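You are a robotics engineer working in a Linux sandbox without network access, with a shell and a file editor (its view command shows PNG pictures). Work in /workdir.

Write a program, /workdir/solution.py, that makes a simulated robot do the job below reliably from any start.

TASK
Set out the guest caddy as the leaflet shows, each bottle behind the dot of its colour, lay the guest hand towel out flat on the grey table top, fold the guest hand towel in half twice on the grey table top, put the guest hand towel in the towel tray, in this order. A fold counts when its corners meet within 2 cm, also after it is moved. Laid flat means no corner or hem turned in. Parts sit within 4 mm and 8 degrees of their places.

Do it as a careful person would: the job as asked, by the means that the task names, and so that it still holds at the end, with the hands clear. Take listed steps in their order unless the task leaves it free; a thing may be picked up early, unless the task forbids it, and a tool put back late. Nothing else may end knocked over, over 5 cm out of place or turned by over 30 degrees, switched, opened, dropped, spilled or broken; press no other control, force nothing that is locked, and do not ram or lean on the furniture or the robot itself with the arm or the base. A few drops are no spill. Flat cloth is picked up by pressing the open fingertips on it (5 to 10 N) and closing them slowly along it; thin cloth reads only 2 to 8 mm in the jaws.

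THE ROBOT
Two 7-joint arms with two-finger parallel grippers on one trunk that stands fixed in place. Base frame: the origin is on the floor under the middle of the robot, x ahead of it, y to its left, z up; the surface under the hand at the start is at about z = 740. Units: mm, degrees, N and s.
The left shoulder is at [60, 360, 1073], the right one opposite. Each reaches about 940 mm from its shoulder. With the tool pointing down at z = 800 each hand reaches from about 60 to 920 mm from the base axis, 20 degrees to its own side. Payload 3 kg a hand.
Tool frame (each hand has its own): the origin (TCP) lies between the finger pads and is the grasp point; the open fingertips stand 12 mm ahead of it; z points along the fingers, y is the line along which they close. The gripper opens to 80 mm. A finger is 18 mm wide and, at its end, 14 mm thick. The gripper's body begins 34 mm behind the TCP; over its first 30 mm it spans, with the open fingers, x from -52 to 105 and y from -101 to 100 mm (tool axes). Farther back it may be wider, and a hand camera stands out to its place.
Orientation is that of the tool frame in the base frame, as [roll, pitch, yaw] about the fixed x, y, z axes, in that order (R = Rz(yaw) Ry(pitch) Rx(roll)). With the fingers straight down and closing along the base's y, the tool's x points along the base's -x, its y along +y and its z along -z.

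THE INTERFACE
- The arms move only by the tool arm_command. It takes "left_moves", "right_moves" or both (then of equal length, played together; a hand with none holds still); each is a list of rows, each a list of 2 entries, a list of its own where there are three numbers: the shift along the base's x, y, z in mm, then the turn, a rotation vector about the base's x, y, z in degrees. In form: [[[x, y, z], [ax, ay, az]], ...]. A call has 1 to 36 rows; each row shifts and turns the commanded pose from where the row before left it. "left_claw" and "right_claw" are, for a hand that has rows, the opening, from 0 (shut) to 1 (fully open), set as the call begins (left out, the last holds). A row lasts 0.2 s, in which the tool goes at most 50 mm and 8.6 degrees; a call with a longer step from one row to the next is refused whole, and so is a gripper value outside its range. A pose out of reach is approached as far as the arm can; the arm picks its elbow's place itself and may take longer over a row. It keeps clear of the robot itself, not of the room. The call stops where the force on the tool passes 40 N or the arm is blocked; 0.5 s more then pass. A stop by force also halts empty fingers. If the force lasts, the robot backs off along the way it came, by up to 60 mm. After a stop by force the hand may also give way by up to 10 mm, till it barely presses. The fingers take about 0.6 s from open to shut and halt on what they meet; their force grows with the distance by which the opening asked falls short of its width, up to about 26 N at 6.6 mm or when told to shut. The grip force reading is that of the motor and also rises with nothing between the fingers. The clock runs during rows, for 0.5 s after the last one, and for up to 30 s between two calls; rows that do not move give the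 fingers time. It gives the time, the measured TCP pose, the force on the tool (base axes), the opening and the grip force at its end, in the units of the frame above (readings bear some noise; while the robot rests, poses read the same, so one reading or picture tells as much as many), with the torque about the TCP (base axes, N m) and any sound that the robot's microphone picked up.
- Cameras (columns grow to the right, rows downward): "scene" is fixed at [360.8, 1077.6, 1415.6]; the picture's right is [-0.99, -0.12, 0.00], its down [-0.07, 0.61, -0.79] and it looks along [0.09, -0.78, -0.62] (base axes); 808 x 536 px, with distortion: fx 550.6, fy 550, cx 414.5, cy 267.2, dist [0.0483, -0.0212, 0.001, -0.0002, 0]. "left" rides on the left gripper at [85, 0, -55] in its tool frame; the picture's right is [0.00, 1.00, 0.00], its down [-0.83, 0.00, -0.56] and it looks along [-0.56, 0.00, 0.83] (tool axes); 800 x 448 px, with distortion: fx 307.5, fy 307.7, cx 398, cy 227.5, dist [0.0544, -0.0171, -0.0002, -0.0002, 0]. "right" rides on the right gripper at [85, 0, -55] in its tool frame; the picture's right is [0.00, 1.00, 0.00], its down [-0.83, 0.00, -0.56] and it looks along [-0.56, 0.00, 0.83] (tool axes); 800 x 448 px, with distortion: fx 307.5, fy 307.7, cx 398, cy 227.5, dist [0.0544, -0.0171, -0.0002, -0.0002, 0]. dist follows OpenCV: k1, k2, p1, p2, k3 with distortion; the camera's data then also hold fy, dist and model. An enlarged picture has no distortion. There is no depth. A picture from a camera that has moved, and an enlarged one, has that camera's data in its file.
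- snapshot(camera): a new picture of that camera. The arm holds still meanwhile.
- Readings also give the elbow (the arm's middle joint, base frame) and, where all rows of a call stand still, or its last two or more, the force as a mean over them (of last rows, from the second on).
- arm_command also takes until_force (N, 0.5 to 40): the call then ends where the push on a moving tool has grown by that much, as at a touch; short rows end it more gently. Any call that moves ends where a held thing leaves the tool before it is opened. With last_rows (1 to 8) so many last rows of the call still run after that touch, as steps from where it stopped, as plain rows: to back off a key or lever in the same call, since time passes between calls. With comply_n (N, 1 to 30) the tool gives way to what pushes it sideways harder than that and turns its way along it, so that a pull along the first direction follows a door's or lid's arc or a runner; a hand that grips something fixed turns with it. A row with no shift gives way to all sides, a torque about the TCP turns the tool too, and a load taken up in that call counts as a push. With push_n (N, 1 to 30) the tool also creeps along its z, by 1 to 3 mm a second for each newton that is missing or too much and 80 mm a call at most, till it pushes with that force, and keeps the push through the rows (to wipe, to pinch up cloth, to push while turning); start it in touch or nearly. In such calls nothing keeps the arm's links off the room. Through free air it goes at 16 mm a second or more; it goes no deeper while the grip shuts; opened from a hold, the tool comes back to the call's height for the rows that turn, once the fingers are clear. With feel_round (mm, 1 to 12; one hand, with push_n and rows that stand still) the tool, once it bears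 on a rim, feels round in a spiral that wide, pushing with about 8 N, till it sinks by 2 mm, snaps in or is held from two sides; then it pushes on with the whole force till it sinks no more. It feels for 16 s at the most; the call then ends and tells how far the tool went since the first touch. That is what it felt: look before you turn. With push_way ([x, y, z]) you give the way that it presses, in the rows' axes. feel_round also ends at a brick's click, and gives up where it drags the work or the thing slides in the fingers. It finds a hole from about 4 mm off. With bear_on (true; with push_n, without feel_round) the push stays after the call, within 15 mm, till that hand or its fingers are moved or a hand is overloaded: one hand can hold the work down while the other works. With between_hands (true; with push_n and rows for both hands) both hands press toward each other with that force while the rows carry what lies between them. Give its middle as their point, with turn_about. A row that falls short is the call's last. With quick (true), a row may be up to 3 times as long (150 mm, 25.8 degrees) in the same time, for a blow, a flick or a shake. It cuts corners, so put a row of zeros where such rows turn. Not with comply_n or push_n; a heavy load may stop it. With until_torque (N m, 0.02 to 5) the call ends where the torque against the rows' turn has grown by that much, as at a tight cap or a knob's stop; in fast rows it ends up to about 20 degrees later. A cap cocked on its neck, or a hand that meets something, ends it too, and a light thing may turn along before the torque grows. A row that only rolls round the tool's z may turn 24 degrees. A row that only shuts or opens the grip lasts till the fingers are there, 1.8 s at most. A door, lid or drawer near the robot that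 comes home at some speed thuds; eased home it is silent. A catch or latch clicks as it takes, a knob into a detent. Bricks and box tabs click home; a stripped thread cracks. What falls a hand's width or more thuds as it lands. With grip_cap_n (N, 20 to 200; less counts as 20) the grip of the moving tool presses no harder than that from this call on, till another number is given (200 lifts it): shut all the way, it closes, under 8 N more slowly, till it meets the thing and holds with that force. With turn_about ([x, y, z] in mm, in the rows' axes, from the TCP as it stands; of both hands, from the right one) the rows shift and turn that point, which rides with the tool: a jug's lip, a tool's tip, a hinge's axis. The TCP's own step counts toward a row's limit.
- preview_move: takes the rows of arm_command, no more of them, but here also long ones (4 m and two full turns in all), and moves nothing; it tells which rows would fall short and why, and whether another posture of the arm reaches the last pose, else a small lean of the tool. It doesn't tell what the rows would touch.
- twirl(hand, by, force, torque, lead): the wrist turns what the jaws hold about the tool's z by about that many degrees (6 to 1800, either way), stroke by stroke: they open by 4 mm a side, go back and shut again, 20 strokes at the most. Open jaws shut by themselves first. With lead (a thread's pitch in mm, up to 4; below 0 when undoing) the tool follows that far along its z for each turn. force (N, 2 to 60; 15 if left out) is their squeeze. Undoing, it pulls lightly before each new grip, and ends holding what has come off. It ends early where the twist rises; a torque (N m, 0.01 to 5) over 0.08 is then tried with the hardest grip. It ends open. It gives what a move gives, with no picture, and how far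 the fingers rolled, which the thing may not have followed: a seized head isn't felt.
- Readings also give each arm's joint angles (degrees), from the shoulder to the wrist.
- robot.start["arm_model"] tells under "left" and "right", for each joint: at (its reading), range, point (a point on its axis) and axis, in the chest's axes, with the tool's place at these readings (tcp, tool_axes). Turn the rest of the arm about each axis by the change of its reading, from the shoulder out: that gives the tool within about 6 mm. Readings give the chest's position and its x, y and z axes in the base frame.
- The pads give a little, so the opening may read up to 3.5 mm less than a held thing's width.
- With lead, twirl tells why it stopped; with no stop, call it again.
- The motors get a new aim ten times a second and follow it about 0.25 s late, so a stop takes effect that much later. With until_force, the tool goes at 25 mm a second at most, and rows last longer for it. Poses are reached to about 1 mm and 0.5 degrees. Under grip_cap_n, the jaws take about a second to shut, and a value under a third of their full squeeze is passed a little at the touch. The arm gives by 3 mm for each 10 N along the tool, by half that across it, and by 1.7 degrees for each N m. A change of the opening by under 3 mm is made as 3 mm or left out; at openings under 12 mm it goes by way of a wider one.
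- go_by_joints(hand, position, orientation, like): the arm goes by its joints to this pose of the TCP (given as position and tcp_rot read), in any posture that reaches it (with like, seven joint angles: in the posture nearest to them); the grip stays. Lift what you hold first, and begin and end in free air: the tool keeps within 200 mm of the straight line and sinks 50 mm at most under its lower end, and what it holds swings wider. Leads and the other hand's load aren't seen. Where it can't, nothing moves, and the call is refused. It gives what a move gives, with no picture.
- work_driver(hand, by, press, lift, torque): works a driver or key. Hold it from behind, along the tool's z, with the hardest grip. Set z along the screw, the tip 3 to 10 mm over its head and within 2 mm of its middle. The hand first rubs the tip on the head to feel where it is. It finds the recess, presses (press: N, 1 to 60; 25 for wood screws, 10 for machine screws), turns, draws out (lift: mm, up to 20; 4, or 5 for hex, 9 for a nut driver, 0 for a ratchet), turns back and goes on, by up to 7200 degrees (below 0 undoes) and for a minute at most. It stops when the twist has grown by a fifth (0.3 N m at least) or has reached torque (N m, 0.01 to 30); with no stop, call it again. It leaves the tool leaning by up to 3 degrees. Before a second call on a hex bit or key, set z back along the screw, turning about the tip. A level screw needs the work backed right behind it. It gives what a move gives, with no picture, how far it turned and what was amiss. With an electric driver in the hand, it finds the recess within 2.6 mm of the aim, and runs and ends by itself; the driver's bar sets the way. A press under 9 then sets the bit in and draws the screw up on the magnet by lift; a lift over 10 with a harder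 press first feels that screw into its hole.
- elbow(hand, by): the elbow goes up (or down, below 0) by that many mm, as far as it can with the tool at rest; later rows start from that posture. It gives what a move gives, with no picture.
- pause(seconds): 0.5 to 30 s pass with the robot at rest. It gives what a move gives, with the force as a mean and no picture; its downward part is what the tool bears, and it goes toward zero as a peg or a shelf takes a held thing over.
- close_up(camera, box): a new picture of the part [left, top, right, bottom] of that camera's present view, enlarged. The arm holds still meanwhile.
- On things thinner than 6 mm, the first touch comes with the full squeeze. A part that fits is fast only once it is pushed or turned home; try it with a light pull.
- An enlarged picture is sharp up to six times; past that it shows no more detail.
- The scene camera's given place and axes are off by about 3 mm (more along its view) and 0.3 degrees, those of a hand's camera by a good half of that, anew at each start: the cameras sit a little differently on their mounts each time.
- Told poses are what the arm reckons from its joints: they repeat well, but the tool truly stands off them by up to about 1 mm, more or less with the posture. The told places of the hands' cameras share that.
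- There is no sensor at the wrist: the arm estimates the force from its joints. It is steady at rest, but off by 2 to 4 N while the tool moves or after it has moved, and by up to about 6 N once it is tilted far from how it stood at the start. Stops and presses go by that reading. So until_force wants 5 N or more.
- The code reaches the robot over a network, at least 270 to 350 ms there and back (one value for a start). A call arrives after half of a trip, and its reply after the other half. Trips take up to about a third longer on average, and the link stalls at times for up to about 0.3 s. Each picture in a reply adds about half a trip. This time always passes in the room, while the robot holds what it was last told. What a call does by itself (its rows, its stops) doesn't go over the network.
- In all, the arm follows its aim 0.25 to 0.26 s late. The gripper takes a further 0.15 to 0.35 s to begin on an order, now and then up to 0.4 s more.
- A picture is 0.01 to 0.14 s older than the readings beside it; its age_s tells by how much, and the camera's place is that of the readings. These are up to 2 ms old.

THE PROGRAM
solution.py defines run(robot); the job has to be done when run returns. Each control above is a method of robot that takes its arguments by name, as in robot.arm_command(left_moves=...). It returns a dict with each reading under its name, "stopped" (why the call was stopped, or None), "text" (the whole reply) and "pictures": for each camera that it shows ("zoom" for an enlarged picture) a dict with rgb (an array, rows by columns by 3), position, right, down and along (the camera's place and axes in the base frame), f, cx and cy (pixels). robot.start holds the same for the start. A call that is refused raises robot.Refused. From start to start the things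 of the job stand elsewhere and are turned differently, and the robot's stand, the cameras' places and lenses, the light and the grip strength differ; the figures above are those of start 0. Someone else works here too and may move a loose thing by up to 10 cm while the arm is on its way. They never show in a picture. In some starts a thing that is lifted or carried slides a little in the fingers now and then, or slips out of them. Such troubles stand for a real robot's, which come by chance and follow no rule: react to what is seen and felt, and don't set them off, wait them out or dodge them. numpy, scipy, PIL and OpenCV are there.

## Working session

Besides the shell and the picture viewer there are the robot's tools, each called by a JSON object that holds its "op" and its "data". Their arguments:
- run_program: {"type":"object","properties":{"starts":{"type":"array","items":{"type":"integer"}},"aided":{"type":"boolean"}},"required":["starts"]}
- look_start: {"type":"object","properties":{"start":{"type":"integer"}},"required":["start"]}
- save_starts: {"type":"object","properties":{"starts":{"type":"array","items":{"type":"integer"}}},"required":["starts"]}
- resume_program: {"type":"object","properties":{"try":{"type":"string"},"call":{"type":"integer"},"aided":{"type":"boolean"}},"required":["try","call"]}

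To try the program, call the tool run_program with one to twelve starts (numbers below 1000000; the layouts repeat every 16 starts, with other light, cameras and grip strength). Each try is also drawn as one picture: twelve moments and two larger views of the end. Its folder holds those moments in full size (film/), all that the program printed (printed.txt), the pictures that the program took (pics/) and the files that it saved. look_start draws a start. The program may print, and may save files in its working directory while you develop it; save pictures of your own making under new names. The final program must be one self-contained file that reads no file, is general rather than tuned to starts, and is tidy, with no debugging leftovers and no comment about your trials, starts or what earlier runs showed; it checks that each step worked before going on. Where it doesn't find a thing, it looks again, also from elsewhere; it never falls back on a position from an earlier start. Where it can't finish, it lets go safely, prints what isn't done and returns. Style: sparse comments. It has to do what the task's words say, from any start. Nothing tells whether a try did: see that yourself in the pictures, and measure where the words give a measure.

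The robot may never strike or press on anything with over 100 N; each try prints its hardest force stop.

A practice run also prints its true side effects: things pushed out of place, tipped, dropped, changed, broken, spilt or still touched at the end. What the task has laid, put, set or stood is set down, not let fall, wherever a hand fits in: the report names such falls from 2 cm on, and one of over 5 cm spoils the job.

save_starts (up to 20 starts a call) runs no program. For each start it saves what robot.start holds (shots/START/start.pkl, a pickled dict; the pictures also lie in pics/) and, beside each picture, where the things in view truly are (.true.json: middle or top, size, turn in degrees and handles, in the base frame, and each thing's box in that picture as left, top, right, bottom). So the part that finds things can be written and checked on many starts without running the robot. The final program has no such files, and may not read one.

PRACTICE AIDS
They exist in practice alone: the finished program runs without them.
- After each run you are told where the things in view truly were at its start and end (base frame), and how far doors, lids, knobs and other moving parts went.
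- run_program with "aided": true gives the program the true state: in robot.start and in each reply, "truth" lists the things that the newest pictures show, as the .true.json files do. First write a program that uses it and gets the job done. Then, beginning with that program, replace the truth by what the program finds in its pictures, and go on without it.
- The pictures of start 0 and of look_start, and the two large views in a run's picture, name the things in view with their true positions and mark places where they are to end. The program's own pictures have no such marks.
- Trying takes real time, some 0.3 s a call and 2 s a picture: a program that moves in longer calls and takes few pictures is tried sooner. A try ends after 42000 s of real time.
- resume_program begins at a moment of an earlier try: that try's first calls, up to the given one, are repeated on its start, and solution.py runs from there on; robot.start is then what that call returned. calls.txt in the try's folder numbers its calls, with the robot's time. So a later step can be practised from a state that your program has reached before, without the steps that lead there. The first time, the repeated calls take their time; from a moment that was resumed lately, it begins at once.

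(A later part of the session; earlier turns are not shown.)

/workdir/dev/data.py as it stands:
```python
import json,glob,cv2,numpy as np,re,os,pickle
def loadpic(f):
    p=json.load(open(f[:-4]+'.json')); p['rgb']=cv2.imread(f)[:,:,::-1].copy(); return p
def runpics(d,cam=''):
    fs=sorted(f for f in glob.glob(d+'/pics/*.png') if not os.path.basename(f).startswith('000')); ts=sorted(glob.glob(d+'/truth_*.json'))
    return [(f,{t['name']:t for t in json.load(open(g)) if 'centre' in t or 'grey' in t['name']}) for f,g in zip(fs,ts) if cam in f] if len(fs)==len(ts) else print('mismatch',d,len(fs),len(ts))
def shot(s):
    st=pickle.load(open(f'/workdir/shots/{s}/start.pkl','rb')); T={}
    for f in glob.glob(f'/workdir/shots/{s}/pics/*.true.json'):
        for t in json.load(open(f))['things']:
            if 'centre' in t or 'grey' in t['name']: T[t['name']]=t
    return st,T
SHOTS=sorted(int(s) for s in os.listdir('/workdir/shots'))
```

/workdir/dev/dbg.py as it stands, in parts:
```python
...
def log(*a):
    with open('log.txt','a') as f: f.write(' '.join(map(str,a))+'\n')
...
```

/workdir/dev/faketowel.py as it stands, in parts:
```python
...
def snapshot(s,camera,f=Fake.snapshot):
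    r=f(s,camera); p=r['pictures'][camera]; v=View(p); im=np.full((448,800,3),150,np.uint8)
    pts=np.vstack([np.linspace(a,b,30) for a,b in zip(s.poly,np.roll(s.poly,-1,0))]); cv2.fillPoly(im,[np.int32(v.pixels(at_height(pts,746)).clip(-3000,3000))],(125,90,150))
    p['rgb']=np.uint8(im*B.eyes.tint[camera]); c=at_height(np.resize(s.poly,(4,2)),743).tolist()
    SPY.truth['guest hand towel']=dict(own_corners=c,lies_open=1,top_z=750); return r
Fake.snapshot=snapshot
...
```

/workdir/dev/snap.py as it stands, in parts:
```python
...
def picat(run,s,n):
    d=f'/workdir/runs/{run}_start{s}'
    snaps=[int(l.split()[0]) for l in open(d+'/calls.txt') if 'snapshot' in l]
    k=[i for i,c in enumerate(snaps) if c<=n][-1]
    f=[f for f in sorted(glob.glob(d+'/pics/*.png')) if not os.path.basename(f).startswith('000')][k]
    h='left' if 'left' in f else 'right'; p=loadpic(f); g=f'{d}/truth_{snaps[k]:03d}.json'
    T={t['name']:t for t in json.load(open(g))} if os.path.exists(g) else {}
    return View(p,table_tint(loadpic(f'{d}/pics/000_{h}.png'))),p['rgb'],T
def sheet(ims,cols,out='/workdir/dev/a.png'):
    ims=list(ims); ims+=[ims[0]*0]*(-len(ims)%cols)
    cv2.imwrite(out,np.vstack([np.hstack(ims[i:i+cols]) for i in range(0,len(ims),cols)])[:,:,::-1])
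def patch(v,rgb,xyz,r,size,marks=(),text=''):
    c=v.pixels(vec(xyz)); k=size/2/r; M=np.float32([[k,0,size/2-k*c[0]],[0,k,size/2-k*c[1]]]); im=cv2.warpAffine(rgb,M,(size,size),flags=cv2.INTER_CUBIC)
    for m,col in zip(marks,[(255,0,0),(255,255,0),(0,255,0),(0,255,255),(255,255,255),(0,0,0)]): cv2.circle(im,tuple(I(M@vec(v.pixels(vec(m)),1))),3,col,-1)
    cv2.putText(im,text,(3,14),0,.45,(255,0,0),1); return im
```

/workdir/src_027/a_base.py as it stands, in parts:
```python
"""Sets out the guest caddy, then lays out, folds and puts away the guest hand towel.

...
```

```bash
cd /workdir; cat src/e_caddy.py; cat src/c_things.py | sed -n 1,171p | head -c 9000
```

```text
# ---------------------------------------------------------------- the caddy

Plan = namedtuple("Plan", "cost hand pick place start goal")
HOVER, CARRY = 70.0, 125.0
NUDGES = [(0, 0), (0, 0), (0, 1), (0, -1), (1, 0.4), (-1, -0.4), (1, -0.8), (-1, 0.8)]
OUTLOOKS = [(-100, 0), (-60, -190), (-60, 190), (-220, 0), (-60, 450)]


class Caddy:
    def __init__(self, bench):
        self.bench, self.arms, self.eyes, self.parts = bench, bench.arms, bench.eyes, bench.parts
        self.brush, self.dish, self.soap = self.parts[4:]

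    def read_dots(self, view):
        hues = view.hue[view.index(view.pixels(carry(self.bench.caddy, DOTS)))]
        order = min(itertools.permutations(range(3)),
                    key=lambda order: sum(abs(wrap(hues[i] - COLOURS[c][0])) for i, c in zip(order, BOTTLE_COLOURS)))
        for part, i in zip(self.parts, order):
            part.seat = vec(BOTTLE_HOLE_X, DOTS[i][1], CADDY_FLOOR)

    def seat(self, part):
        return self.bench.caddy @ rigid(np.eye(3), part.seat)

    # ---- seeing

    def taller(self, part):
        top = part.block(part.frame).top
        return [body for p in self.parts if p.frame is not None and p.block(p.frame).top > top + 12 for body in p.bodies()]

    def refit(self, part, view, close=False):
        view = view.without(self.taller(part))
        frame, score = fit(part.shape, part.frame, [view], part.freedoms(part.frame, 8), part.middle())
        if close and part.strayed and score < 0.5:
            frame, score = fit(part.shape, frame, [view], part.leeway(frame), part.middle())
        good = score > 0.38 and (part.shape.matches(view, frame) > 0.5 or close and score > 0.45)
        part.frame, part.strayed = frame if good else None, part.strayed or not good
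        return good

    def likely_spots(self):
        middle = self.bench.caddy[:2, 3]
        spots = lattice(((self.bench.edge or 150) - 30, middle[0] + 130), (middle[1] - 350, middle[1] + 620), step=4)
        if self.bench.leaflet is None:
            return spots
        local = carry(np.linalg.inv(self.bench.leaflet), at_height(spots, TABLE))
        return spots[(local[:, 0] < 0) | (np.abs(local[:, 1]) > 260)]

    def detect(self, part, view):
        """Finds a part that is still as it was laid ready."""
        z, rotations = part.rests[0]
        found = search(part.shape, [view], self.likely_spots(), z, rotations, part.freedoms(rotations[0], 8)[:3])
        part.frame = next((frame for score, colour, frame in found if score > 0.45 and colour > 0.6), None)

    def recover(self, part, views):
        """Finds a part that may have fallen onto anything; that takes two views."""
        spots, best = self.likely_spots(), (0.47, None)
        colours = [probes[0][0] for probes in (part.shape.probes, part.shape.fallen)]
        shown = np.any([views[0].shows(colour, at_height(spots, TABLE + 30)) for colour in colours], 0)
        spots = spots[cKDTree(spots[shown]).query(spots, distance_upper_bound=part.height + 30)[0] < math.inf]
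        for (z, rotations), lift in itertools.product(part.rests, (0, 10, 30)):
            for *_, frame in search(part.shape, views, spots, z + lift, rotations, on_table(6, 5), 0.6, 2):
                for roll in (0, -110, 110) if part is self.brush else (0,):
                    rolled = frame @ upright((0, 0), 0, roll)
                    middle = carry(rolled, (0, 0, part.height / 2))
                    rolled, score = fit(part.shape, rolled, views, part.leeway(rolled), middle)
                    if score > best[0] and min(part.shape.matches(view, rolled) for view in views) > 0.35:
                        best = score, rolled
        part.frame = best[1]
        if part.frame is not None:
            part.frame[2, 3] += max(0, TABLE - carry(part.frame, part.outline())[:, 2].min())

    def note_rest(self):
        frame = self.brush.frame
        if frame is not None and not stands(frame) and abs(frame[2, 3] - 757) < 3 and frame[2, 1] > 0.8:
            self.bench.rest = [Block(carry(frame, (0, 0, z)), TABLE + top, (half, 16), heading(frame[:, 2]))
                               for z, top, half in ((60, 6, 40), (27, 18, 7), (93, 18, 7))]

    def survey(self, wanted, view=None):
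        """Brings the places of the loose parts up to date; looks from more places for the wanted one."""
        views = []
        for shift in OUTLOOKS:
            views.append(view or self.bench.look_at(self.bench.caddy[:2, 3] + shift))
            view, loose = None, [part for part in self.parts if not part.home]
            if len(views) == 1:
                self.bench.spot_caddy(views[0])
                self.bench.spot_cloth(views[0])
                for part in loose:
                    if part.frame is not None:
                        self.refit(part, views[0])
            for part in [part for part in loose if part.frame is None]:
                if not part.strayed:
                    self.detect(part, views[-1])
                for earlier in views[:-1]:
                    if part.frame is None and (part is wanted or part.strayed and len(views) == 2):
                        self.recover(part, [earlier, views[-1]])
            if wanted.frame is not None and (len(views) > 1 or all(part.frame is not None for part in loose)):
                break
        self.note_rest()

    def is_home(self, part, view):
        seat = self.seat(part) @ upright((0, 0), -2 * (part is self.soap))
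        frame, score = fit(part.shape, seat, [view], part.freedoms(seat, 4) + [slide((0, 0, 1), 2)])
        error = frame[:3, 3] - seat[:3, 3]
        part.home = score > 0.3 and norm(error[:2]) < 4 and abs(error[2]) < 5
        part.frame = seat if part.home else None
        return part.home

    def see_brush_in_hole(self, view, yaw):
        """It may lean there."""
        frame = self.seat(self.brush) @ upright((0, 0), 0, yaw)
        frame, score = fit(BRUSH, frame, [view], [pivot(axis, 7) for axis in np.eye(3)[:2]], carry(frame, (0, 0, 13)))
        return frame if score > 0.28 else None

    # ---- planning

    def holds(self, hand, part, frame, grip, gap, blocks):
        """(cost, pose, frame) for each way to hold the part there with this grip."""
        found = []
        for angle in part.turns:
            turned = frame @ upright((0, 0), 0, angle)
            pose = pose_of(hand, turned @ grip)
            cost = strain(hand, pose) + strain(hand, moved(pose, z=HOVER)) + 0.05 * norm(pose[4:])
            if cost < math.inf and norm(pose[4:]) < 88:
                cost += crowding(pose, gap, blocks, [part.block(frame)])
                found.append((cost, pose, turned))
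        return [hold for hold in found if hold[0] < math.inf]

    def options(self, part, start, goals, blocks):
        found = []
        for hand, (extra, grip) in itertools.product(HANDS, part.grips):
            picks = self.holds(hand, part, start, grip, part.spread, blocks)
            if not picks:
                continue
            places = [hold for goal in goals for hold in self.holds(hand, part, goal, grip, part.width + 9, blocks)]
            yaw = self.arms.pose(hand)[3]
            plans = [Plan(extra + first + second + 0.03 * abs(pick[3] - place[3]) + 0.02 * abs(pick[3] - yaw)
                          + 30 * (hand == "left"), hand, pick, place, start, goal)
                     for first, pick, _ in picks for second, place, goal in places]
            found += sorted(plans, key=lambda plan: plan.cost)[:3]
        return sorted(found, key=lambda plan: plan.cost)

    def checked(self, plans):
        for plan in plans[:10]:
            hand, hover = plan.hand, moved(plan.pick, z=HOVER)
            self.bench.park(OTHER[hand])
            path = self.arms.route(hand, self.arms.pose(hand), hover, self.bench.headroom()) + [plan.pick]
            path += self.arms.route(hand, plan.pick, plan.place, max(plan.pick[2], plan.place[2]) + HOVER)
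            if self.arms.can_follow({hand: path}):
                return plan
        return None

    def free_frames(self, part, blocks):
        """Frames on the open table from which the part can be put into the caddy."""
        middle, edge = self.bench.caddy[:2, 3], self.bench.edge or 390
        spots = lattice((edge + 80, middle[0] + 60), (middle[1] - 260, middle[1] + 360), step=30)
        room = np.min([block.beside(spots) for block in blocks], 0)
        ease = np.minimum(room, 75) - 0.3 * np.abs(norm(spots - SHOULDER["right"][:2], axis=1) - 520).clip(130)
        frames, chosen = [], []
        for spot in spots[np.argsort(-ease)]:
            if len(chosen) < 6 and all(norm(spot - other) > 55 for other in chosen):
                chosen.append(spot)
                if part is self.brush:
                    frames += [self.squared(part, rigid(lying(a), vec(spot - 84 * way(a), TABLE + 5.7)), part.frame)
                               for a in range(0, 360, 30)]
                else:
                    frames += [upright(spot, TABLE, a) for a in range(0, 180, 180 if part.round else 45)]
        rated = []
        for frame in frames:
            points = carry(frame, part.outline())
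            clear = min(points[:, 0].min() - edge - 40, *(block.distance(points) for block in blocks))
            plans = self.options(part, frame, self.seats(part), blocks) if clear > 10 else []
            rated += [(plans[0].cost - min(clear, 25), frame)] if plans else []
        return [frame for _, frame in sorted(rated, key=lambda r: r[0])[:8]]

    def squared(self, part, frame, like):
        """The jaws roll a lying brush onto its back or its side, whichever is nearer."""
        if part is not self.brush or stands(frame):
            return frame
        roll, wanted = (math.degrees(math.atan2(f[2, 0], f[2, 1])) for f in (frame, like))
        return frame @ upright((0, 0), 0, 90 * np.clip(round(wanted / 90), -1, 1) - roll)

    def seats(self, part):
        on_its_side = part is self.brush and abs(part.frame[2, 0]) > 0.7
        return [self.seat(part) @ upright((0, 0), 0, yaw) for yaw in range(0, 360, 90 if on_its_side else 360)]

    def obstacles(self, part):
        return self.bench.blocks(part) + [Heap(self.bench.cloth, TABLE + 20, 9)]

    def plan(self, part):
        """A plan, and whether it ends in the caddy or on a better spot of the table."""
        start, blocks = self.squared(part, part.frame, part.frame), self.obstacles(part)
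        plan = self.checked(self.options(part, start, self.seats(part), blocks))
        if plan:
            return plan, True
        return self.checked(self.options(part, start, self.free_frames(part, blocks), blocks)), False

    def carrying_height(self, part, hand, goal, held):
        """As low as leaves room under the part and round the hand all the way."""
        start, blocks = self.arms.pose(hand), self.obstacles(part)
        for height in max(start[2], goal[2] + part.rim + 22) + np.arange(0, CARRY, 20):
            path = [pose for pose in self.arms.route(hand, moved(start, z=height - start[2]), goal, height)
                    if pose[2] >= height]
            path = np.vstack([np.linspace(a, b, 10) for a, b in zip([moved(start, z=height - start[2])] + path, path)])
            points = np.vstack([carry(frame_of(pose) @ held, part.outline()) for pose in path]) - (0, 0, 14)
            if (min(block.distance(points) for block in blocks) > 6
                    and all(crowding(pose, part.width, blocks) < 10 for pose in path)):
                break
        return height

    # ---- handling

    def grasp(self, part, hand, pose):
        arms = self.arms
        arms.move(hand, moved(pose, z=45), moved(pose, z=45), moved(pose, z=45), gap=part.spread)
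        arms.move(hand, pose, step=8, until_force=10)
        if arms.pose(hand)[2] < pose[2] + 3:
            arms.settle(hand, pose)
            arms.hold([hand], gap=0, grip_cap_n=20)
            if self.holding(part, hand):
                return True
        self.let_go(hand)
        return False

    def pick(self, part, plan):
        self.arms.travel(plan.hand, moved(plan.pick, z=HOVER), self.bench.headroom(), gap=80)
        if not self.refit(part, self.eyes.look(plan.hand), close=True):
            return False
        shift = self.squared(part, part.frame, plan.start) @ np.linalg.inv(plan.start)
        part.frame, part.strayed = None, True
        return self.grasp(part, plan.hand, pose_of(plan.hand, shift @ frame_of(plan.pick)))

    def holding(self, part, hand):
        return 0.5 * part.width < self.arms.gap(hand) < part.width + 7

    def let_go(self, hand):
        self.arms.hold([hand], gap=max(self.arms.gap(hand), 0) + 9)
        pose = self.arms.pose(hand)
        if norm(pose[4:]) > 45:
            pose[:3] -= 32 * axes(pose)[:, 2]
        self.arms.move(hand, pose, moved(pose, z=85 - 0.5 * norm(pose[4:])), step=25)
        self.arms.hold([hand], gap=80)

    def gauge(self, part, hand, held, view):
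        """The part's frame in the tool's, as this picture shows it; None if it doesn't."""
        tool = self.arms.frame(hand)
        x, y, z = tool[:3, :3].T
        best = 0.22, None
        for slip, swing in ((0, 4), (0, 20), (12, 12), (22, 12))[:2 + 2 * (part.height > 50)]:
            freedoms = [slide(x, 4), slide(z, 7 if slip else 4), pivot(y, swing), slide(y, 1.5)]
            freedoms += [pivot(x, min(swing + 2, 8))] * (part in (self.dish, self.soap))
            frame, score = fit(part.shape, upright((0, 0), -slip) @ tool @ held, [view], freedoms, tool[:3, 3])
            if score > best[0] + 0.08:
                best = score, np.linalg.inv(tool) @ frame
            if score > 0.55:
                break
        return best[1]

    def gauge_brush(self, hand, held):
        """The held brush is seen end-on by its own hand's camera, so the other one looks at it."""
        arms, other = self.arms, OTHER[hand]
        shown = vec(540, 170 * SIDE[hand], 1040, -180 * SIDE[hand], 60, 0)
        if not arms.travel(hand, shown, 1020, step=40) and not self.holding(self.brush, hand):
            return None
        middle = carry(arms.frame(hand) @ held, (0, 0, 90))
        arms.travel(other, looking(middle, 370, 90 * SIDE[hand], 64), 1080)
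        seen = self.gauge(self.brush, hand, held, self.eyes.look(other))
        self.bench.park(other)
        if seen is None:
            return None
        slip = carry(held @ np.linalg.inv(seen), np.zeros(3))
        return rigid(seen[:3, :3], seen[:3, 3] + seen[:3, :3] @ held[:3, :3].T @ slip * (norm(slip) < 4.5))

    def aim(self, part, hand, held):
        """Looks at the held part and the caddy under it; gives the part's frame in the tool's."""
        view = self.eyes.look(hand)
        if part is not self.brush:
            held = self.gauge(part, hand, held, view)
        if held is not None:
            tool = self.arms.frame(hand)
            hidden = part.bodies(tool @ held)
            if part is self.brush:
                frame, score = fit(CADDY, self.bench.caddy, [view.without(hidden + self.bench.bodies())],
                                   [slide(vec(unit(tool[:2, 1]), 0), 4)])
                self.bench.caddy = frame if score > 0.3 else self.bench.caddy
            else:
                self.bench.spot_caddy(view, hidden)
        return held

    def lower(self, hand, pose, force=6):
        """Gives the height above the pose at which the hand came to a stop."""
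        self.arms.move(hand, moved(pose, z=-2), step=4, until_force=force)
        return self.arms.pose(hand)[2] - pose[2]

    def stir(self, hand, pose, rim):
        """Sinks in small circles, so that the part finds the way in by itself."""
        self.arms.move(hand, *[moved(pose, 1.7 * way(60 * k), rim + 2 - k / 5) for k in range(30)], until_force=9)

    def insert(self, part, plan, held):
        arms, hand = self.arms, plan.hand
        place = np.linalg.inv(self.bench.caddy) @ plan.goal
        if part is self.brush and not stands(plan.start):
            held = self.gauge_brush(hand, held)
        for attempt, nudge in enumerate([(0, 0)] * 2 + NUDGES):
            if held is not None and 0 < attempt < 4 and self.holding(part, hand):
                held = self.aim(part, hand, held)
            if held is None or not self.holding(part, hand):
                return False
            pose = pose_of(hand, self.bench.caddy @ place @ np.linalg.inv(held))
            pose = moved(pose, vec(nudge) * (1.0 if part is self.dish else 2.8))
            above = moved(pose, z=part.rim + (25, 14, 7)[min(attempt, 2)])
            if norm((arms.pose(hand) - pose)[:2]) > 15:
                height = self.carrying_height(part, hand, pose, held)
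                if not arms.travel(hand, moved(pose, z=height - pose[2]), height, step=30) or attempt:
                    continue
            if attempt == 0:
                continue
            arms.move(hand, moved(above, z=max(arms.pose(hand)[2] - above[2], 0)), above, above, step=30)
            arms.settle(hand, above)
            if attempt > 1:
                if part is self.dish:
                    self.stir(hand, pose, part.rim)
                short = self.lower(hand, pose)
                if 3 < short < part.rim - 6 or short > part.rim + 4:
                    short = self.lower(hand, pose, 9)
                if short < (6 if part is self.soap else 3.5):
                    return True
                arms.move(hand, above)
        return False

    def set_down(self, part, hand, pose, held):
        self.arms.travel(hand, moved(pose, z=35), self.carrying_height(part, hand, moved(pose, z=20), held), step=30)
        self.lower(hand, pose, 8)

    def right_brush(self, yaw=0.0):
        """Looks at the brush in its hole from above, and sets it upright by its head where it needs that."""
        arms, brush = self.arms, self.brush
        brush.frame, brush.home = self.seat(brush), False
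        for tries_left in range(4, -1, -1):
            plan = self.checked(self.options(brush, self.seat(brush), [self.seat(brush)], self.obstacles(brush)))
            if not plan:
                break
            arms.travel(plan.hand, moved(plan.pick, z=HOVER), self.bench.headroom(), gap=80)
            view = self.eyes.look(plan.hand)
            self.bench.spot_caddy(view)
            brush.frame, seat = self.see_brush_in_hole(view, yaw), self.seat(brush)
            if brush.frame is None:
                break
            brush.home = norm((brush.middle() - seat[:3, 3])[:2]) < 3 and abs(yaw) < 20 or not tries_left
            if brush.home:
                break
            plan = self.checked(self.options(brush, brush.frame, [seat], self.obstacles(brush)))
            if plan and arms.travel(plan.hand, moved(plan.pick, z=HOVER)) and self.grasp(brush, plan.hand, plan.pick):
                arms.move(plan.hand, moved(plan.pick, z=2), moved(plan.place, z=2), step=5)
                arms.settle(plan.hand, plan.place)
                self.let_go(plan.hand)
                yaw = 0.0

    def put_in(self, part):
        plan, direct = self.plan(part)
        if not plan or not self.pick(part, plan):
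            return plan is not None
        arms, hand, caddy = self.arms, plan.hand, self.bench.caddy
        taken, held = arms.pose(hand), np.linalg.inv(frame_of(plan.place)) @ plan.goal
        arms.move(hand, moved(taken, z=25), step=12)
        done = direct and self.insert(part, plan, held)
        if not done and self.holding(part, hand):
            self.set_down(part, hand, taken if direct else plan.place, held)
        self.let_go(hand)
        if done and part is self.brush:
            self.right_brush(heading((np.linalg.inv(caddy) @ plan.goal)[:, 0]))
        elif done:
            view = self.eyes.look(hand)
            self.bench.spot_caddy(view, part.bodies(self.seat(part)))
            self.is_home(part, view)
        return True

    def set_out(self, view=None):
        for part in self.parts:
            for _ in range(8):
                if part.home or part is self.soap and not self.dish.home:
                    break
                self.survey(part, view)
                view = None
                if part.frame is None or not self.put_in(part):
                    break
        return [part.name for part in self.parts if not part.home]
# ---------------------------------------------------------------- the things

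# In the caddy's frame, x leads away from the robot and z starts at the table.
CADDY_FLOOR, CADDY_PLATE = 8.0, 34.4
DOTS = [vec(8.7, y, CADDY_PLATE) for y in (10, 54, 98)]
BOTTLE_COLOURS = ("green", "yellow", "pink")
BOTTLE_HOLE_X = 36.5
BEAKER_HOLE, BRUSH_HOLE, DISH_SEAT = vec(30.4, -46), vec(36.6, -102), vec(-36.2, 66.1)


def level(x, y, z, step):
    return lattice(x, y, (z, z), step=step)


def rectangle(x, y, z):
    return sides(*[(x[i], y[k], z) for i, k in ((0, 0), (0, 1), (1, 1), (1, 0), (0, 0))])


CADDY = Shape(
    lines=rectangle((-3.2, 66.7), (-124.7, 124.7), CADDY_PLATE)
    + sides((-30, -124.7, 8), (-67, -124.7, 8), (-67, 20, 8)) + sides((-67, 124.7, 8), (-30, 124.7, 8))
    + rectangle((-66.3, -62), (30.5, 101.7), 14) + rectangle((-55.7, -16.7), (18.7, 23.2), 14)
    + rectangle((-55.7, -16.7), (109, 113.4), 14)
    + [ring(15.9, CADDY_PLATE, middle=(BOTTLE_HOLE_X, dot[1])) for dot in DOTS]
    + [ring(5.4, CADDY_PLATE, middle=dot[:2]) for dot in DOTS]
    + [ring(26.9, CADDY_PLATE, middle=BEAKER_HOLE), ring(7, CADDY_PLATE, middle=BRUSH_HOLE)],
    probes=[("wood", np.vstack([level((2, 62), (-120, 120), 34, 30), level((-62, -40), (-120, 120), 8, 30)]),
             np.vstack([level((-76, -76), (-120, 120), 0, 30), level((74, 74), (-120, 120), 34, 30),
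                        level((-60, 60), (-136, -136), 20, 20), level((-60, 60), (136, 136), 20, 20)]))])

# The leaflet's frame lies at the middle of its front edge; its face leans back.
LEAFLET_LEAN = 0.545
LEAFLET_MARGIN = np.array([(z * LEAFLET_LEAN, y, z) for z, y in lattice((4, 12), (-205, 205), step=10)])
LEAFLET_ROUND = np.vstack([level((-10, -10), (-205, 205), 0, 10), level((0, 6), (216, 250), 0, 6),
                           level((0, 6), (-250, -216), 0, 6)])
LEAFLET = Shape(lines=sides((60, -210, 110), (0, -210, 1), (0, 210, 1), (60, 210, 110)),
                probes=[("white", LEAFLET_MARGIN, LEAFLET_ROUND), ("table", LEAFLET_ROUND, LEAFLET_MARGIN)])

TABLE_EDGE = Shape(lines=sides((0, -220, 0), (0, 220, 0)),
                   probes=[("table", level((8, 30), (-220, 220), 0, 22), level((-30, -8), (-220, 220), 0, 22))])

TRAY = Shape(bodies=[np.vstack([ring(14, z, (131, 96)) for z in (0, 35)])],
             probes=[("wood", np.vstack([level((-120, 120), (-84, 84), 10, 45), ring(10, 30, (128, 93), count=16)]),
                      np.array([(x, y, 17) for x, y in lattice((-168, 168), (-133, 133), step=34)
                                if abs(x) > 160 or abs(y) > 125]))])


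def spine(*heights):
    return np.array([(0, 0, z) for z in heights], float)


def flanks(radius, length):
    """Points round a lying thing."""
    return np.vstack([lattice((x, x), (0, 0), (8, length - 8), step=20) for x in (-radius - 7, radius + 7)]
                     + [spine(-12, length + 12)])


def bottle_shape(colour):
    top = np.vstack([ring(8.5, 92, count=10), ring(3, 92, count=4), ring(8, 70, count=6)])
    return Shape([np.vstack([ring(13.5, 0), ring(15.05, 2), ring(15.05, 66.5), ring(11.5, 75)]),
                  np.vstack([ring(11.5, 75), ring(11.5, 90.3), ring(10.7, 91.3)])],
                 bands=[ring(15.05, 19), ring(15.05, 64)], probes=[(colour, top, ring(27, 84, count=12))],
                 fallen=[(colour, spine(5, 9, 13, 69, 73, 77, 81, 85, 88) + (0, 5, 0),
                          np.vstack([flanks(15, 92), spine(26, 32, 40, 48, 56) + (0, 15, 0)]))])


BEAKER = Shape([np.vstack([ring(25.2, 0), ring(26.2, 83.7)])], lines=[ring(23.05, 83.7)], bands=[ring(26.2, 83.7)],
               probes=[("ridge", ring(24.6, 84, count=24), ring(17, 84, count=12))],
               fallen=[("pale", lattice((-10, 10), (24, 24), (8, 76), step=10), flanks(28, 84))])
BRUSH = Shape([np.vstack([ring(3.5, 0, count=12), ring(5.75, 3, count=12), ring(5.75, 104, count=12),
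                          ring(3.3, 137, count=12)]),
               box((-5.3, 5.3), (-0.6, 1.1), (137, 166.5)), box((-4.4, 4.4), (2, 13.7), (143, 166))],
              lines=sides((-4.4, 13.7, 143), (4.4, 13.7, 143), (4.4, 13.7, 166), (-4.4, 13.7, 166), (-4.4, 13.7, 143)),
              probes=[("purple", lattice((0, 0), (0, 0), (4, 130), step=8),
                       np.array([(x, 0, z) for z in range(10, 170, 25) for x in (-14, 14)] + [(0, 0, -10), (0, 12, 154)]))])
DISH = Shape([np.vstack([ring(9.5, 13, (16, 32.8)), ring(9.5, 0, (14.6, 32.6))])], lines=[ring(4, 14.4, (17.2, 34.3))],
             probes=[("teal", level((-20, 20), (-36, 36), 12, 12), ring(6, 8, (30, 47), count=8))])
SOAP = Shape([np.vstack([ring(0.3 + 6.5 * math.cos(a), 11 + side * (4.5 + 6.5 * math.sin(a)), (11.3, 26.2))
                         for a in (0, 0.5, 1, 1.57) for side in (1, -1)])],
             probes=[("cream", level((-12, 12), (-27, 27), 22, 9),
                      np.array([(x, y, 12) for x, y in lattice((-30, 30), (-45, 45), step=15)
                                if abs(x) > 29 or abs(y) > 44]))])


def lying(yaw):
    """A thing's z axis along the table toward yaw, with its y axis up."""
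    return turn(z=yaw + 90) @ turn(x=90)


def from_above(tips, pitch):
    """A grip with the lowest edge of the fingertips at this point of the thing."""
    rotation = turn(y=pitch) @ DOWNWARD
    return rigid(rotation, vec(tips) + (0, 0, 9 * abs(rotation[2, 0])) - FINGERTIP * rotation[:, 2])


def along_brush(where, tilt, side, low, roll=0):
    """A grip from the side of the bristles, or so far round; a low one leaves room for the table under the brush."""
    rotation = turn(x=tilt - 90) @ turn(z=side) @ DOWNWARD
    reach = FINGERTIP * abs(rotation[1, 2]) + 9 * abs(rotation[1, 0])
    across = 6 * np.sign(roll) * (where > 140)
    return upright((0, 0), 0, roll) @ rigid(rotation, (across, reach - 4.7 if low else 1, where))


def end_on(height, pitch, yaw=0, back=0.0):
    rotation = turn(z=yaw) @ turn(y=pitch) @ DOWNWARD
    return rigid(rotation, vec(0, 0, height) - back * rotation[:, 2])


class Part:
    """A loose part. Grips are (cost, the tool's frame in the part's); turns about z leave it looking the same.
    Rests are the (height, rotations) in which it may be found. It goes to its seat, over a rim that much higher."""

    def __init__(self, name, shape, size, width, spread, grips, turns, rests, seat=None, rim=26.4):
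        self.name, self.shape, self.width, self.spread, self.seat, self.rim = name, shape, width, spread, seat, rim
        self.half, self.radius, self.height = vec(size[:2]), size[2], size[3]
        self.grips, self.turns, self.rests, self.round = grips, turns, rests, len(turns) > 2
        self.frame, self.home, self.strayed = None, False, False

    def middle(self):
        return carry(self.frame, (0, 0, self.height / 2))

    def bodies(self, frame=None):
        return [carry(self.frame if frame is None else frame, body) for body in self.shape.bodies]

    def outline(self):
        return np.vstack([*self.shape.bodies, lattice((0, 0), (0, 0), (0, self.height))])

    def block(self, frame):
        if stands(frame):
            return Block(frame[:3, 3], frame[2, 3] + self.height, self.half, heading(frame[:, 0]), self.radius)
        middle = carry(frame, (0, 0, self.height / 2))
        return Block(middle, middle[2] + self.radius, (self.height / 2 - self.radius, 0), heading(frame[:, 2]), self.radius)

    def freedoms(self, frame, span):
        if stands(frame):
            return on_table(span, 0 if self.round else 9)
        return on_table(span, 5) + [pivot(frame[:3, 2], 20)] * (not self.round)

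    def leeway(self, frame):
        """The freedoms of a part that may rest on other things."""
        level = np.eye(3)[:2] if stands(frame) else [vec(left_of(unit(frame[:2, 2])), 0)]
        return self.freedoms(frame, 3) + [slide((0, 0, 1), 8)] + [pivot(axis, 12) for axis in level]


def round_part(name, shape, radius, height, grip_height, seat=None):
    grips = [(0.4 * abs(pitch), end_on(grip_height + abs(pitch) / 5, pitch)) for pitch in range(-48, 49, 12)]
    grips += [(30 + rise, end_on(grip_height - 6 + rise, pitch, back=3)) for pitch in (-76, -67, 67, 76) for rise in (0, 20)]
    rests = [(TABLE, [np.eye(3)]), (TABLE + radius, [lying(a) for a in range(0, 360, 10)])]
    return Part(name, shape, (0, 0, radius, height), 2 * radius, 2 * radius + 22, grips, range(0, 360, 15), rests, seat)


def make_parts():
    """In the leaflet's order."""
    flat = [(TABLE, [turn(z=a) for a in range(0, 180, 12)])]
    pitches = (0, -10, 10, -20, 20, -30, 30)
    by_head = [(0.5 * abs(tilt - 15) + 8 * low, along_brush(151, tilt, 90, low, roll))
               for tilt in (0, 5, 10, 15, 20, 25) for low in (False, True) for roll in (0, -90, 90)]
    by_handle = [(60 + abs(tilt) / 2, along_brush(62, tilt, side, True, roll))
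                 for tilt in (0, -15, 15, -30, 30) for side in (90, -90) for roll in (0, -90, 90)]
    by_top = [(0.4 * abs(pitch), end_on(156, pitch, side)) for pitch in (0, -15, 15, -30, 30) for sid
```

```bash
cd /workdir; for r in 027 028; do for d in runs/${r}_start*; do s=${d##*start}; grep -h "ERR1\|ERR2\|TRIAL" $d/log.txt | sed "s/^/$r $s /; s/, /,/g; s/\],\[/|/g" | cut -c1-150 | awk '/ERR1/{e=$0} /ERR2/{print e; print $0} /TRIAL/{if ($1=="028") print $0}'; done; done
```

```text
027 16 165.1 ERR1 12 [1,6,13] [0,11,17] [209,300,208,299] 1
027 16 222.2 ERR2 19 ([[0,0,3|4,6,9|-4,15,14|-6,-1,28]],16) [204,156,206,143] ([-2,-3],0)
027 18 140.1 ERR1 20 [0,15,10] [14,21,5] [208,312,208,301] 1
027 18 147.7 ERR2 None ([[0,0,3|-296,7,3|-21,14,8|-311,7,13]],311) [202,299,200,291] ([-3,-3],0)
027 19 146.5 ERR1 18 [-7,5,8] [-8,11,6] [194,305,207,303] 1
027 19 208.9 ERR2 29 ([[0,0,3|-8,6,8|4,11,12|3,-18,31]],29) [208,156,212,144] ([0,-1],0)
027 23 146.9 ERR1 22 [-2,11,14] [9,25,11] [210,304,202,301] 1
027 23 211.3 ERR2 19 ([[0,0,3|-1,12,9|0,14,15|-15,9,31]],17) [207,151,205,143] ([-41,24],-89)
027 25 236.5 ERR1 36 [-2,7,4] [-4,9,9] [195,300,204,300] 1
027 25 328.7 ERR2 26 ([[0,0,3|-3,7,6|2,16,9|3,-8,27]],24) [208,161,206,145] ([3,-1],0)
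027 26 129.6 ERR1 15 [3,11,9] [-3,15,18] [209,304,206,299] 1
027 26 185.6 ERR2 34 ([[0,0,3|3,11,7|8,9,12|-1,-12,27]],23) [205,155,206,147] ([-44,20],-90)
027 27 132.8 ERR1 22 [-8,19,2] [12,27,12] [203,310,202,300] 1
027 27 199.7 ERR2 23 ([[0,0,3|-8,19,5|8,15,11|-12,9,33]],21) [205,153,206,143] ([-1,-3],0)
027 28 150.5 ERR1 20 [2,13,10] [5,17,15] [205,307,209,302] 1
027 28 209.1 ERR2 22 ([[0,0,3|3,13,7|14,14,9|-7,11,25]],22) [204,152,212,143] ([-1,-4],0)
028 32 170.6 ERR1 34 24 16 [0,6,5] [1,12,13] [210,299,207,299] 1 far -1
028 32 225.6 ERR2 54 18 20 ([[0,0,3|2,7,8|2,17,15|-3,-2,28]],19) [206,159,205,145] ([-1,-6],0)
028 32 116 268.0 TRIAL 37 73 28  True ([[0,0,3|5,2,8|0,6,16|-3,-12,22]],18) mid [5,14] -13 [208,149,204,145]
028 32 137 312.6 TRIAL 37 62 28  True ([[0,0,3|3,6,8|0,8,14|0,-15,23]],23) mid [5,7] -9 [207,151,204,146]
028 32 157 356.2 TRIAL 18 73 28  True ([[0,0,3|13,1,3|9,2,13|10,-24,23]],26) mid [-3,16] -20 [203,152,202,149]
028 33 123.2 ERR1 34 14 14 [2,6,14] [1,14,15] [210,300,210,299] 1 far -3
028 33 182.1 ERR2 60 36 26 ([[0,0,3|4,6,8|0,24,20|-11,6,30]],24) [209,161,202,150] ([0,-5],0)
028 33 103 225.1 TRIAL 18 73 40  True ([[0,0,4|3,11,11|6,32,18|-1,24,38]],32) mid [0,32] -13 [212,130,197,147]
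028 33 123 268.3 TRIAL 18 62 28  True ([[0,0,3|80,-4,3|68,22,3|73,9,17]],80) mid [-36,17] -13 [220,100,183,153]
028 33 623.3 ERR1 34 14 17 [-2,11,10] [12,15,7] [211,305,207,303] 1 far 0
028 33 679.5 ERR2 48 10 24 ([[0,0,3|-1,11,8|5,19,13|-13,6,31]],21) [208,158,206,149] ([0,-5],0)
028 33 316 723.4 TRIAL 37 62 28  True ([[0,0,3|-1,12,8|3,17,13|-13,1,29]],22) mid [-11,9] -9 [205,161,198,143]
028 33 337 767.1 TRIAL 55 73 28  True ([[0,0,3|6,6,8|12,11,13|0,-8,26]],22) mid [3,7] -8 [207,159,202,146]
028 33 359 817.9 TRIAL 55 73 40 tray True ([[0,0,9|6,5,15|8,7,20|1,-13,30]],21) mid [13,4] -7 [214,155,206,149]
028 34 136.9 ERR1 34 8 6 [8,1,10] [-4,4,17] [209,295,210,299] 1 far -2
028 34 195.5 ERR2 48 36 28 ([[0,0,3|9,0,8|7,19,17|5,-5,35]],24) [209,161,208,146] ([-1,-4],0)
028 34 105 239.5 TRIAL 37 73 28  True ([[0,0,3|21,-8,3|22,8,6|21,-15,20]],26) mid [2,9] -9 [211,149,203,145]
028 34 126 284.9 TRIAL 18 62 40  True ([[0,0,3|34,-21,3|29,-8,14|31,-32,28]],45) mid [3,15] -10 [210,146,200,146]
028 34 149 337.1 TRIAL 55 62 40 tray True ([[0,0,10|128,36,9|129,43,15|125,19,21]],136) mid [11,-11] 0 [219,125,203,150]
028 34 499.5 ERR1 34 14 33 [2,6,8] [-31,-19,3] [219,295,210,300] 1 far 4
028 34 555.7 ERR2 60 36 63 ([[0,0,3|4,7,6|5,42,10|-42,-22,52]],77) [205,158,216,135] ([-2,-4],0)
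028 34 857.5 ERR1 43 8 58 [-57,9,16] [-41,12,18] [198,295,207,302] 1 far -30
028 34 913.7 ERR2 60 36 26 ([[0,0,3|-2,9,11|-38,22,15|1,-7,29]],49) [209,161,209,146] ([-1,-4],0)
028 35 136.4 ERR1 43 8 16 [-10,6,5] [7,16,10] [210,302,208,303] 1 far -1
028 35 196.4 ERR2 54 36 13 ([[0,0,3|-10,7,7|7,7,9|3,-4,28]],17) [209,155,212,145] ([-2,-2],0)
028 35 109 241.3 TRIAL 55 73 28  True ([[0,0,3|4,4,8|21,0,10|20,-15,18]],25) mid [-12,10] -4 [208,151,203,151]
028 35 130 285.3 TRIAL 37 62 40  True ([[0,0,3|3,3,8|18,-2,9|18,-21,16]],29) mid [-3,16] -11 [207,150,200,150]
028 35 152 338.1 TRIAL 18 73 40 tray True ([[0,0,9|-2,5,14|8,-2,15|9,-25,20]],31) mid [-1,16] -12 [215,140,200,148]
028 38 128.3 ERR1 34 24 13 [3,8,7] [2,15,14] [209,305,209,300] 1 far -1
028 38 190.4 ERR2 60 10 20 ([[0,0,3|2,7,9|3,17,14|2,-1,30]],18) [209,160,207,147] ([-4,-5],0)
028 38 101 239.8 TRIAL 55 62 40  True ([[0,0,3|-8,9,8|-6,18,19|-5,-3,27]],21) mid [5,5] -6 [206,163,205,150]
028 38 122 286.1 TRIAL 55 62 28  True ([[0,0,3|-1,10,8|-4,20,14|-4,-3,26]],23) mid [0,1] -5 [204,164,206,148]
028 38 142 331.7 TRIAL 18 62 28  True ([[0,0,3|-2,10,8|0,14,15|2,-13,24]],27) mid [-11,7] -13 [204,160,204,146]
028 39 171.0 ERR1 34 8 18 [-20,4,6] [-3,11,6] [207,296,205,299] 1 far 1
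028 39 230.0 ERR2 60 36 18 ([[0,0,3|-16,5,9|2,11,29|1,-5,30]],20) [211,156,207,149] ([1,-1],0)
028 39 119 274.2 TRIAL 18 62 28  True ([[0,0,3|-2,-2,9|-3,-2,38|0,-13,27]],13) mid [-10,16] -19 [206,153,205,143]
028 39 140 318.7 TRIAL 55 62 40  True ([[0,0,3|-4,0,9|-8,4,37|-6,-13,29]],18) mid [8,2] -3 [206,155,208,146]
028 39 162 369.6 TRIAL 18 62 28 tray True ([[0,0,9|2,-2,15|-2,9,25|-15,-13,32]],26) mid [-8,12] -12 [206,156,202,146]
028 39 928.7 ERR1 34 14 54 [-47,2,33] [-96,13,12] [201,299,206,300] 1 far -33
028 39 989.7 ERR2 54 18 3 ([[0,0,3|-2,0,9|-137,-38,13|0,0,15]],144) [206,141,206,141] ([1,-2],0)
028 41 130.3 ERR1 43 14 12 [2,7,9] [6,13,18] [206,302,209,300] 1 far -14
028 41 197.1 ERR2 48 18 21 ([[0,0,3|3,8,8|11,20,12|1,2,29]],23) [213,160,210,144] ([-2,-6],0)
028 41 104 242.3 TRIAL 55 62 28  True ([[0,0,3|-1,5,8|8,15,12|4,-3,28]],18) mid [1,2] -5 [208,161,207,148]
028 41 124 286.9 TRIAL 18 73 40  True ([[0,0,3|-6,13,14|-2,17,23|-1,-4,36]],22) mid [-2,15] -19 [205,162,201,147]
028 41 147 339.1 TRIAL 37 62 40 tray True ([[0,0,9|4,9,13|2,14,20|3,-13,31]],27) mid [10,10] -10 [207,160,209,147]
028 41 903.7 ERR1 28 24 12 [-3,0,6] [1,14,8] [205,295,205,300] 1 far 10
028 41 1004.3 ERR2 54 10 15 ([[0,0,4|-3,1,10|8,4,23|8,-7,26]],13) [213,154,213,152] ([-2,-6],0)
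028 41 425 1048.7 TRIAL 18 62 40  True ([[0,0,4|-12,7,8|-12,11,20|-10,-9,25]],20) mid [-4,15] -14 [207,155,209,145]
028 41 449 1117.3 TRIAL 37 73 28  True ([[0,0,4|-19,9,8|-19,17,18|-30,-4,26]],30) mid [11,5] -9 [204,159,213,145]
028 41 473 1181.6 TRIAL 55 73 28  True ([[0,0,5|-15,10,8|-17,20,19|-17,-7,25]],27) mid [2,0] -1 [206,158,209,144]
028 42 125.3 ERR1 34 8 13 [1,6,18] [1,12,12] [208,302,211,299] 1 far -5
028 42 183.3 ERR2 48 18 21 ([[0,0,3|6,7,9|-5,31,14|-7,13,28]],31) [211,161,210,147] ([0,-1],0)
028 42 100 228.6 TRIAL 55 62 28  True ([[0,0,3|13,2,7|1,17,27|5,6,27]],19) mid [-1,1] -4 [207,161,206,149]
028 42 120 271.7 TRIAL 37 73 40  True ([[0,0,3|5,6,8|-2,25,18|-6,6,25]],25) mid [6,6] -12 [208,155,205,146]
028 42 141 315.9 TRIAL 55 62 28  True ([[0,0,3|3,2,8|-8,19,26|-3,1,24]],21) mid [7,-3] 3 [207,161,208,148]
028 42 606.2 ERR1 34 14 25 [3,3,9] [14,17,12] [210,295,211,302] 1 far 11
028 42 663.5 ERR2 60 10 21 ([[0,0,3|2,3,10|4,13,16|-8,-3,28]],20) [208,155,206,147] ([0,-1],0)
028 42 298 708.7 TRIAL 37 62 40  True ([[0,0,3|4,7,8|-6,18,12|-10,-5,24]],23) mid [1,9] -13 [205,160,210,147]
028 42 319 753.1 TRIAL 18 62 40  True ([[0,0,3|5,12,4|-10,37,13|-16,22,36]],38) mid [-2,24] -11 [212,129,207,139]
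028 42 340 797.8 TRIAL 37 73 28  True ([[0,0,5|0,9,12|-20,35,10|-21,14,23]],41) mid [13,-9] -3 [211,157,209,136]
028 43 126.7 ERR1 34 14 7 [4,4,10] [1,8,15] [211,300,210,300] 1 far -4
028 43 194.6 ERR2 48 36 19 ([[0,0,3|5,3,9|4,12,19|0,-7,32]],19) [207,157,208,144] ([0,0],1)
028 43 105 258.1 TRIAL 37 62 28  True ([[0,0,3|13,6,8|14,12,15|10,-6,27]],19) mid [-3,7] -8 [205,159,206,148]
028 43 129 320.2 TRIAL 37 62 40  True ([[0,0,3|13,7,8|10,13,12|8,-9,25]],22) mid [4,4] -7 [207,158,207,147]
028 43 151 372.1 TRIAL 37 62 28 tray True ([[0,0,9|16,4,11|15,12,17|13,-14,28]],26) mid [7,3] -4 [209,155,208,147]
028 43 673.2 ERR1 34 14 18 [0,7,12] [14,15,14] [212,302,209,301] 1 far 0
028 43 747.3 ERR2 54 36 24 ([[0,0,3|1,8,8|10,15,15|3,-15,20]],30) [204,161,213,148] ([0,0],1)
028 43 318 790.5 TRIAL 37 73 40  True ([[0,0,3|3,4,8|8,5,14|6,-20,19]],25) mid [5,8] -14 [207,156,206,147]
028 43 339 835.3 TRIAL 37 62 40  True ([[0,0,3|1,6,9|-1,8,14|-4,-20,21]],28) mid [9,3] -8 [207,158,207,146]
028 43 361 887.0 TRIAL 37 73 40 tray True ([[0,0,9|9,2,13|7,2,20|4,-27,25]],30) mid [15,9] -11 [211,155,208,149]
028 44 143.0 ERR1 34 24 12 [-9,5,5] [3,11,6] [209,298,202,301] 1 far -4
028 44 206.0 ERR2 60 18 19 ([[0,0,3|-3,5,9|8,10,19|2,-7,29]],17) [207,156,209,143] ([0,-2],0)
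028 44 109 250.0 TRIAL 37 73 28  True ([[0,0,3|1,3,8|6,3,19|2,-14,22]],17) mid [9,7] -1 [205,151,206,145]
028 44 129 294.2 TRIAL 55 73 28  True ([[0,0,3|3,-1,8|4,1,18|-1,-20,22]],22) mid [10,1] -2 [207,149,207,146]
028 44 150 338.9 TRIAL 55 73 40  True ([[0,0,3|5,-3,8|2,2,17|0,-22,24]],24) mid [18,4] 0 [210,150,209,145]
028 44 903.0 ERR1 34 24 24 [1,8,9] [14,19,5] [211,306,210,303] 1 far 4
028 44 962.1 ERR2 60 18 22 ([[0,0,3|1,8,8|7,18,19|-11,3,29]],23) [206,160,208,144] ([0,-1],0)
028 44 412 1006.4 TRIAL 37 62 28  True ([[0,0,3|3,9,8|4,17,16|-17,2,31]],25) mid [-1,4] -2 [203,161,205,144]
028 44 433 1051.3 TRIAL 37 73 40  True ([[0,0,3|4,12,8|-2,19,17|-24,3,28]],29) mid [10,1] -6 [206,159,213,139]
028 44 456 1103.3 TRIAL 37 73 28 tray True ([[0,0,9|14,8,12|2,21,22|-21,5,34]],36) mid [4,11] -8 [211,157,216,146]
028 46 171.6 ERR1 28 8 4 [4,0,5] [-1,3,6] [209,295,210,300] 1 far 18
028 46 236.8 ERR2 60 18 23 ([[0,0,3|5,0,8|6,18,21|4,-2,29]],20) [210,162,206,151] ([0,-5],0)
028 46 119 280.6 TRIAL 37 73 40  True ([[0,0,5|-18,11,10|-14,24,25|-16,-1,30]],28) mid [7,6] -12 [208,163,204,146]
028 46 140 325.6 TRIAL 55 62 40  True ([[0,0,6|-10,8,21|-16,29,32|-19,1,36]],34) mid [9,-5] -4 [206,169,211,144]
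028 46 161 371.0 TRIAL 18 73 40  True ([[0,0,3|142,-34,3|123,-6,7|121,-27,23]],145) mid [3,34] -10 [221,82,208,148]
028 46 854.1 ERR1 28 24 17 [-1,2,10] [0,17,20] [201,300,201,301] 1 far 9
028 46 916.2 ERR2 48 18 21 ([[0,0,3|-2,3,8|-33,30,10|1,-14,16]],57) [205,163,202,144] ([0,-5],0)
```

```bash
cd /workdir; cat > dev/vw.py <<'E'
from snap import *
import re
run=sys.argv[1]; slant=sys.argv[2]; starts=sys.argv[3].split(','); k=int(sys.argv[4]) if len(sys.argv)>4 else 1
ims=[]
for s in starts:
    L=[l.split() for l in open(f'/workdir/runs/{run}_start{s}/log.txt') if ' VIEW '+slant in l][:k]
    for l in L:
        v,rgb,T=picat(run,s,int(l[0])); C=np.array(T['guest hand towel']['own_corners'],float); C=C[np.argsort(C[:,2])]
        ims.append(patch(v,rgb,C.mean(0),130,390,C,f'{s} {l[0]}'))
sheet(ims,4)
E
cd dev; python vw.py 028 48 32,33,34,35,38,39,41,42,43,44,46 1
```

```text
(no output)
```

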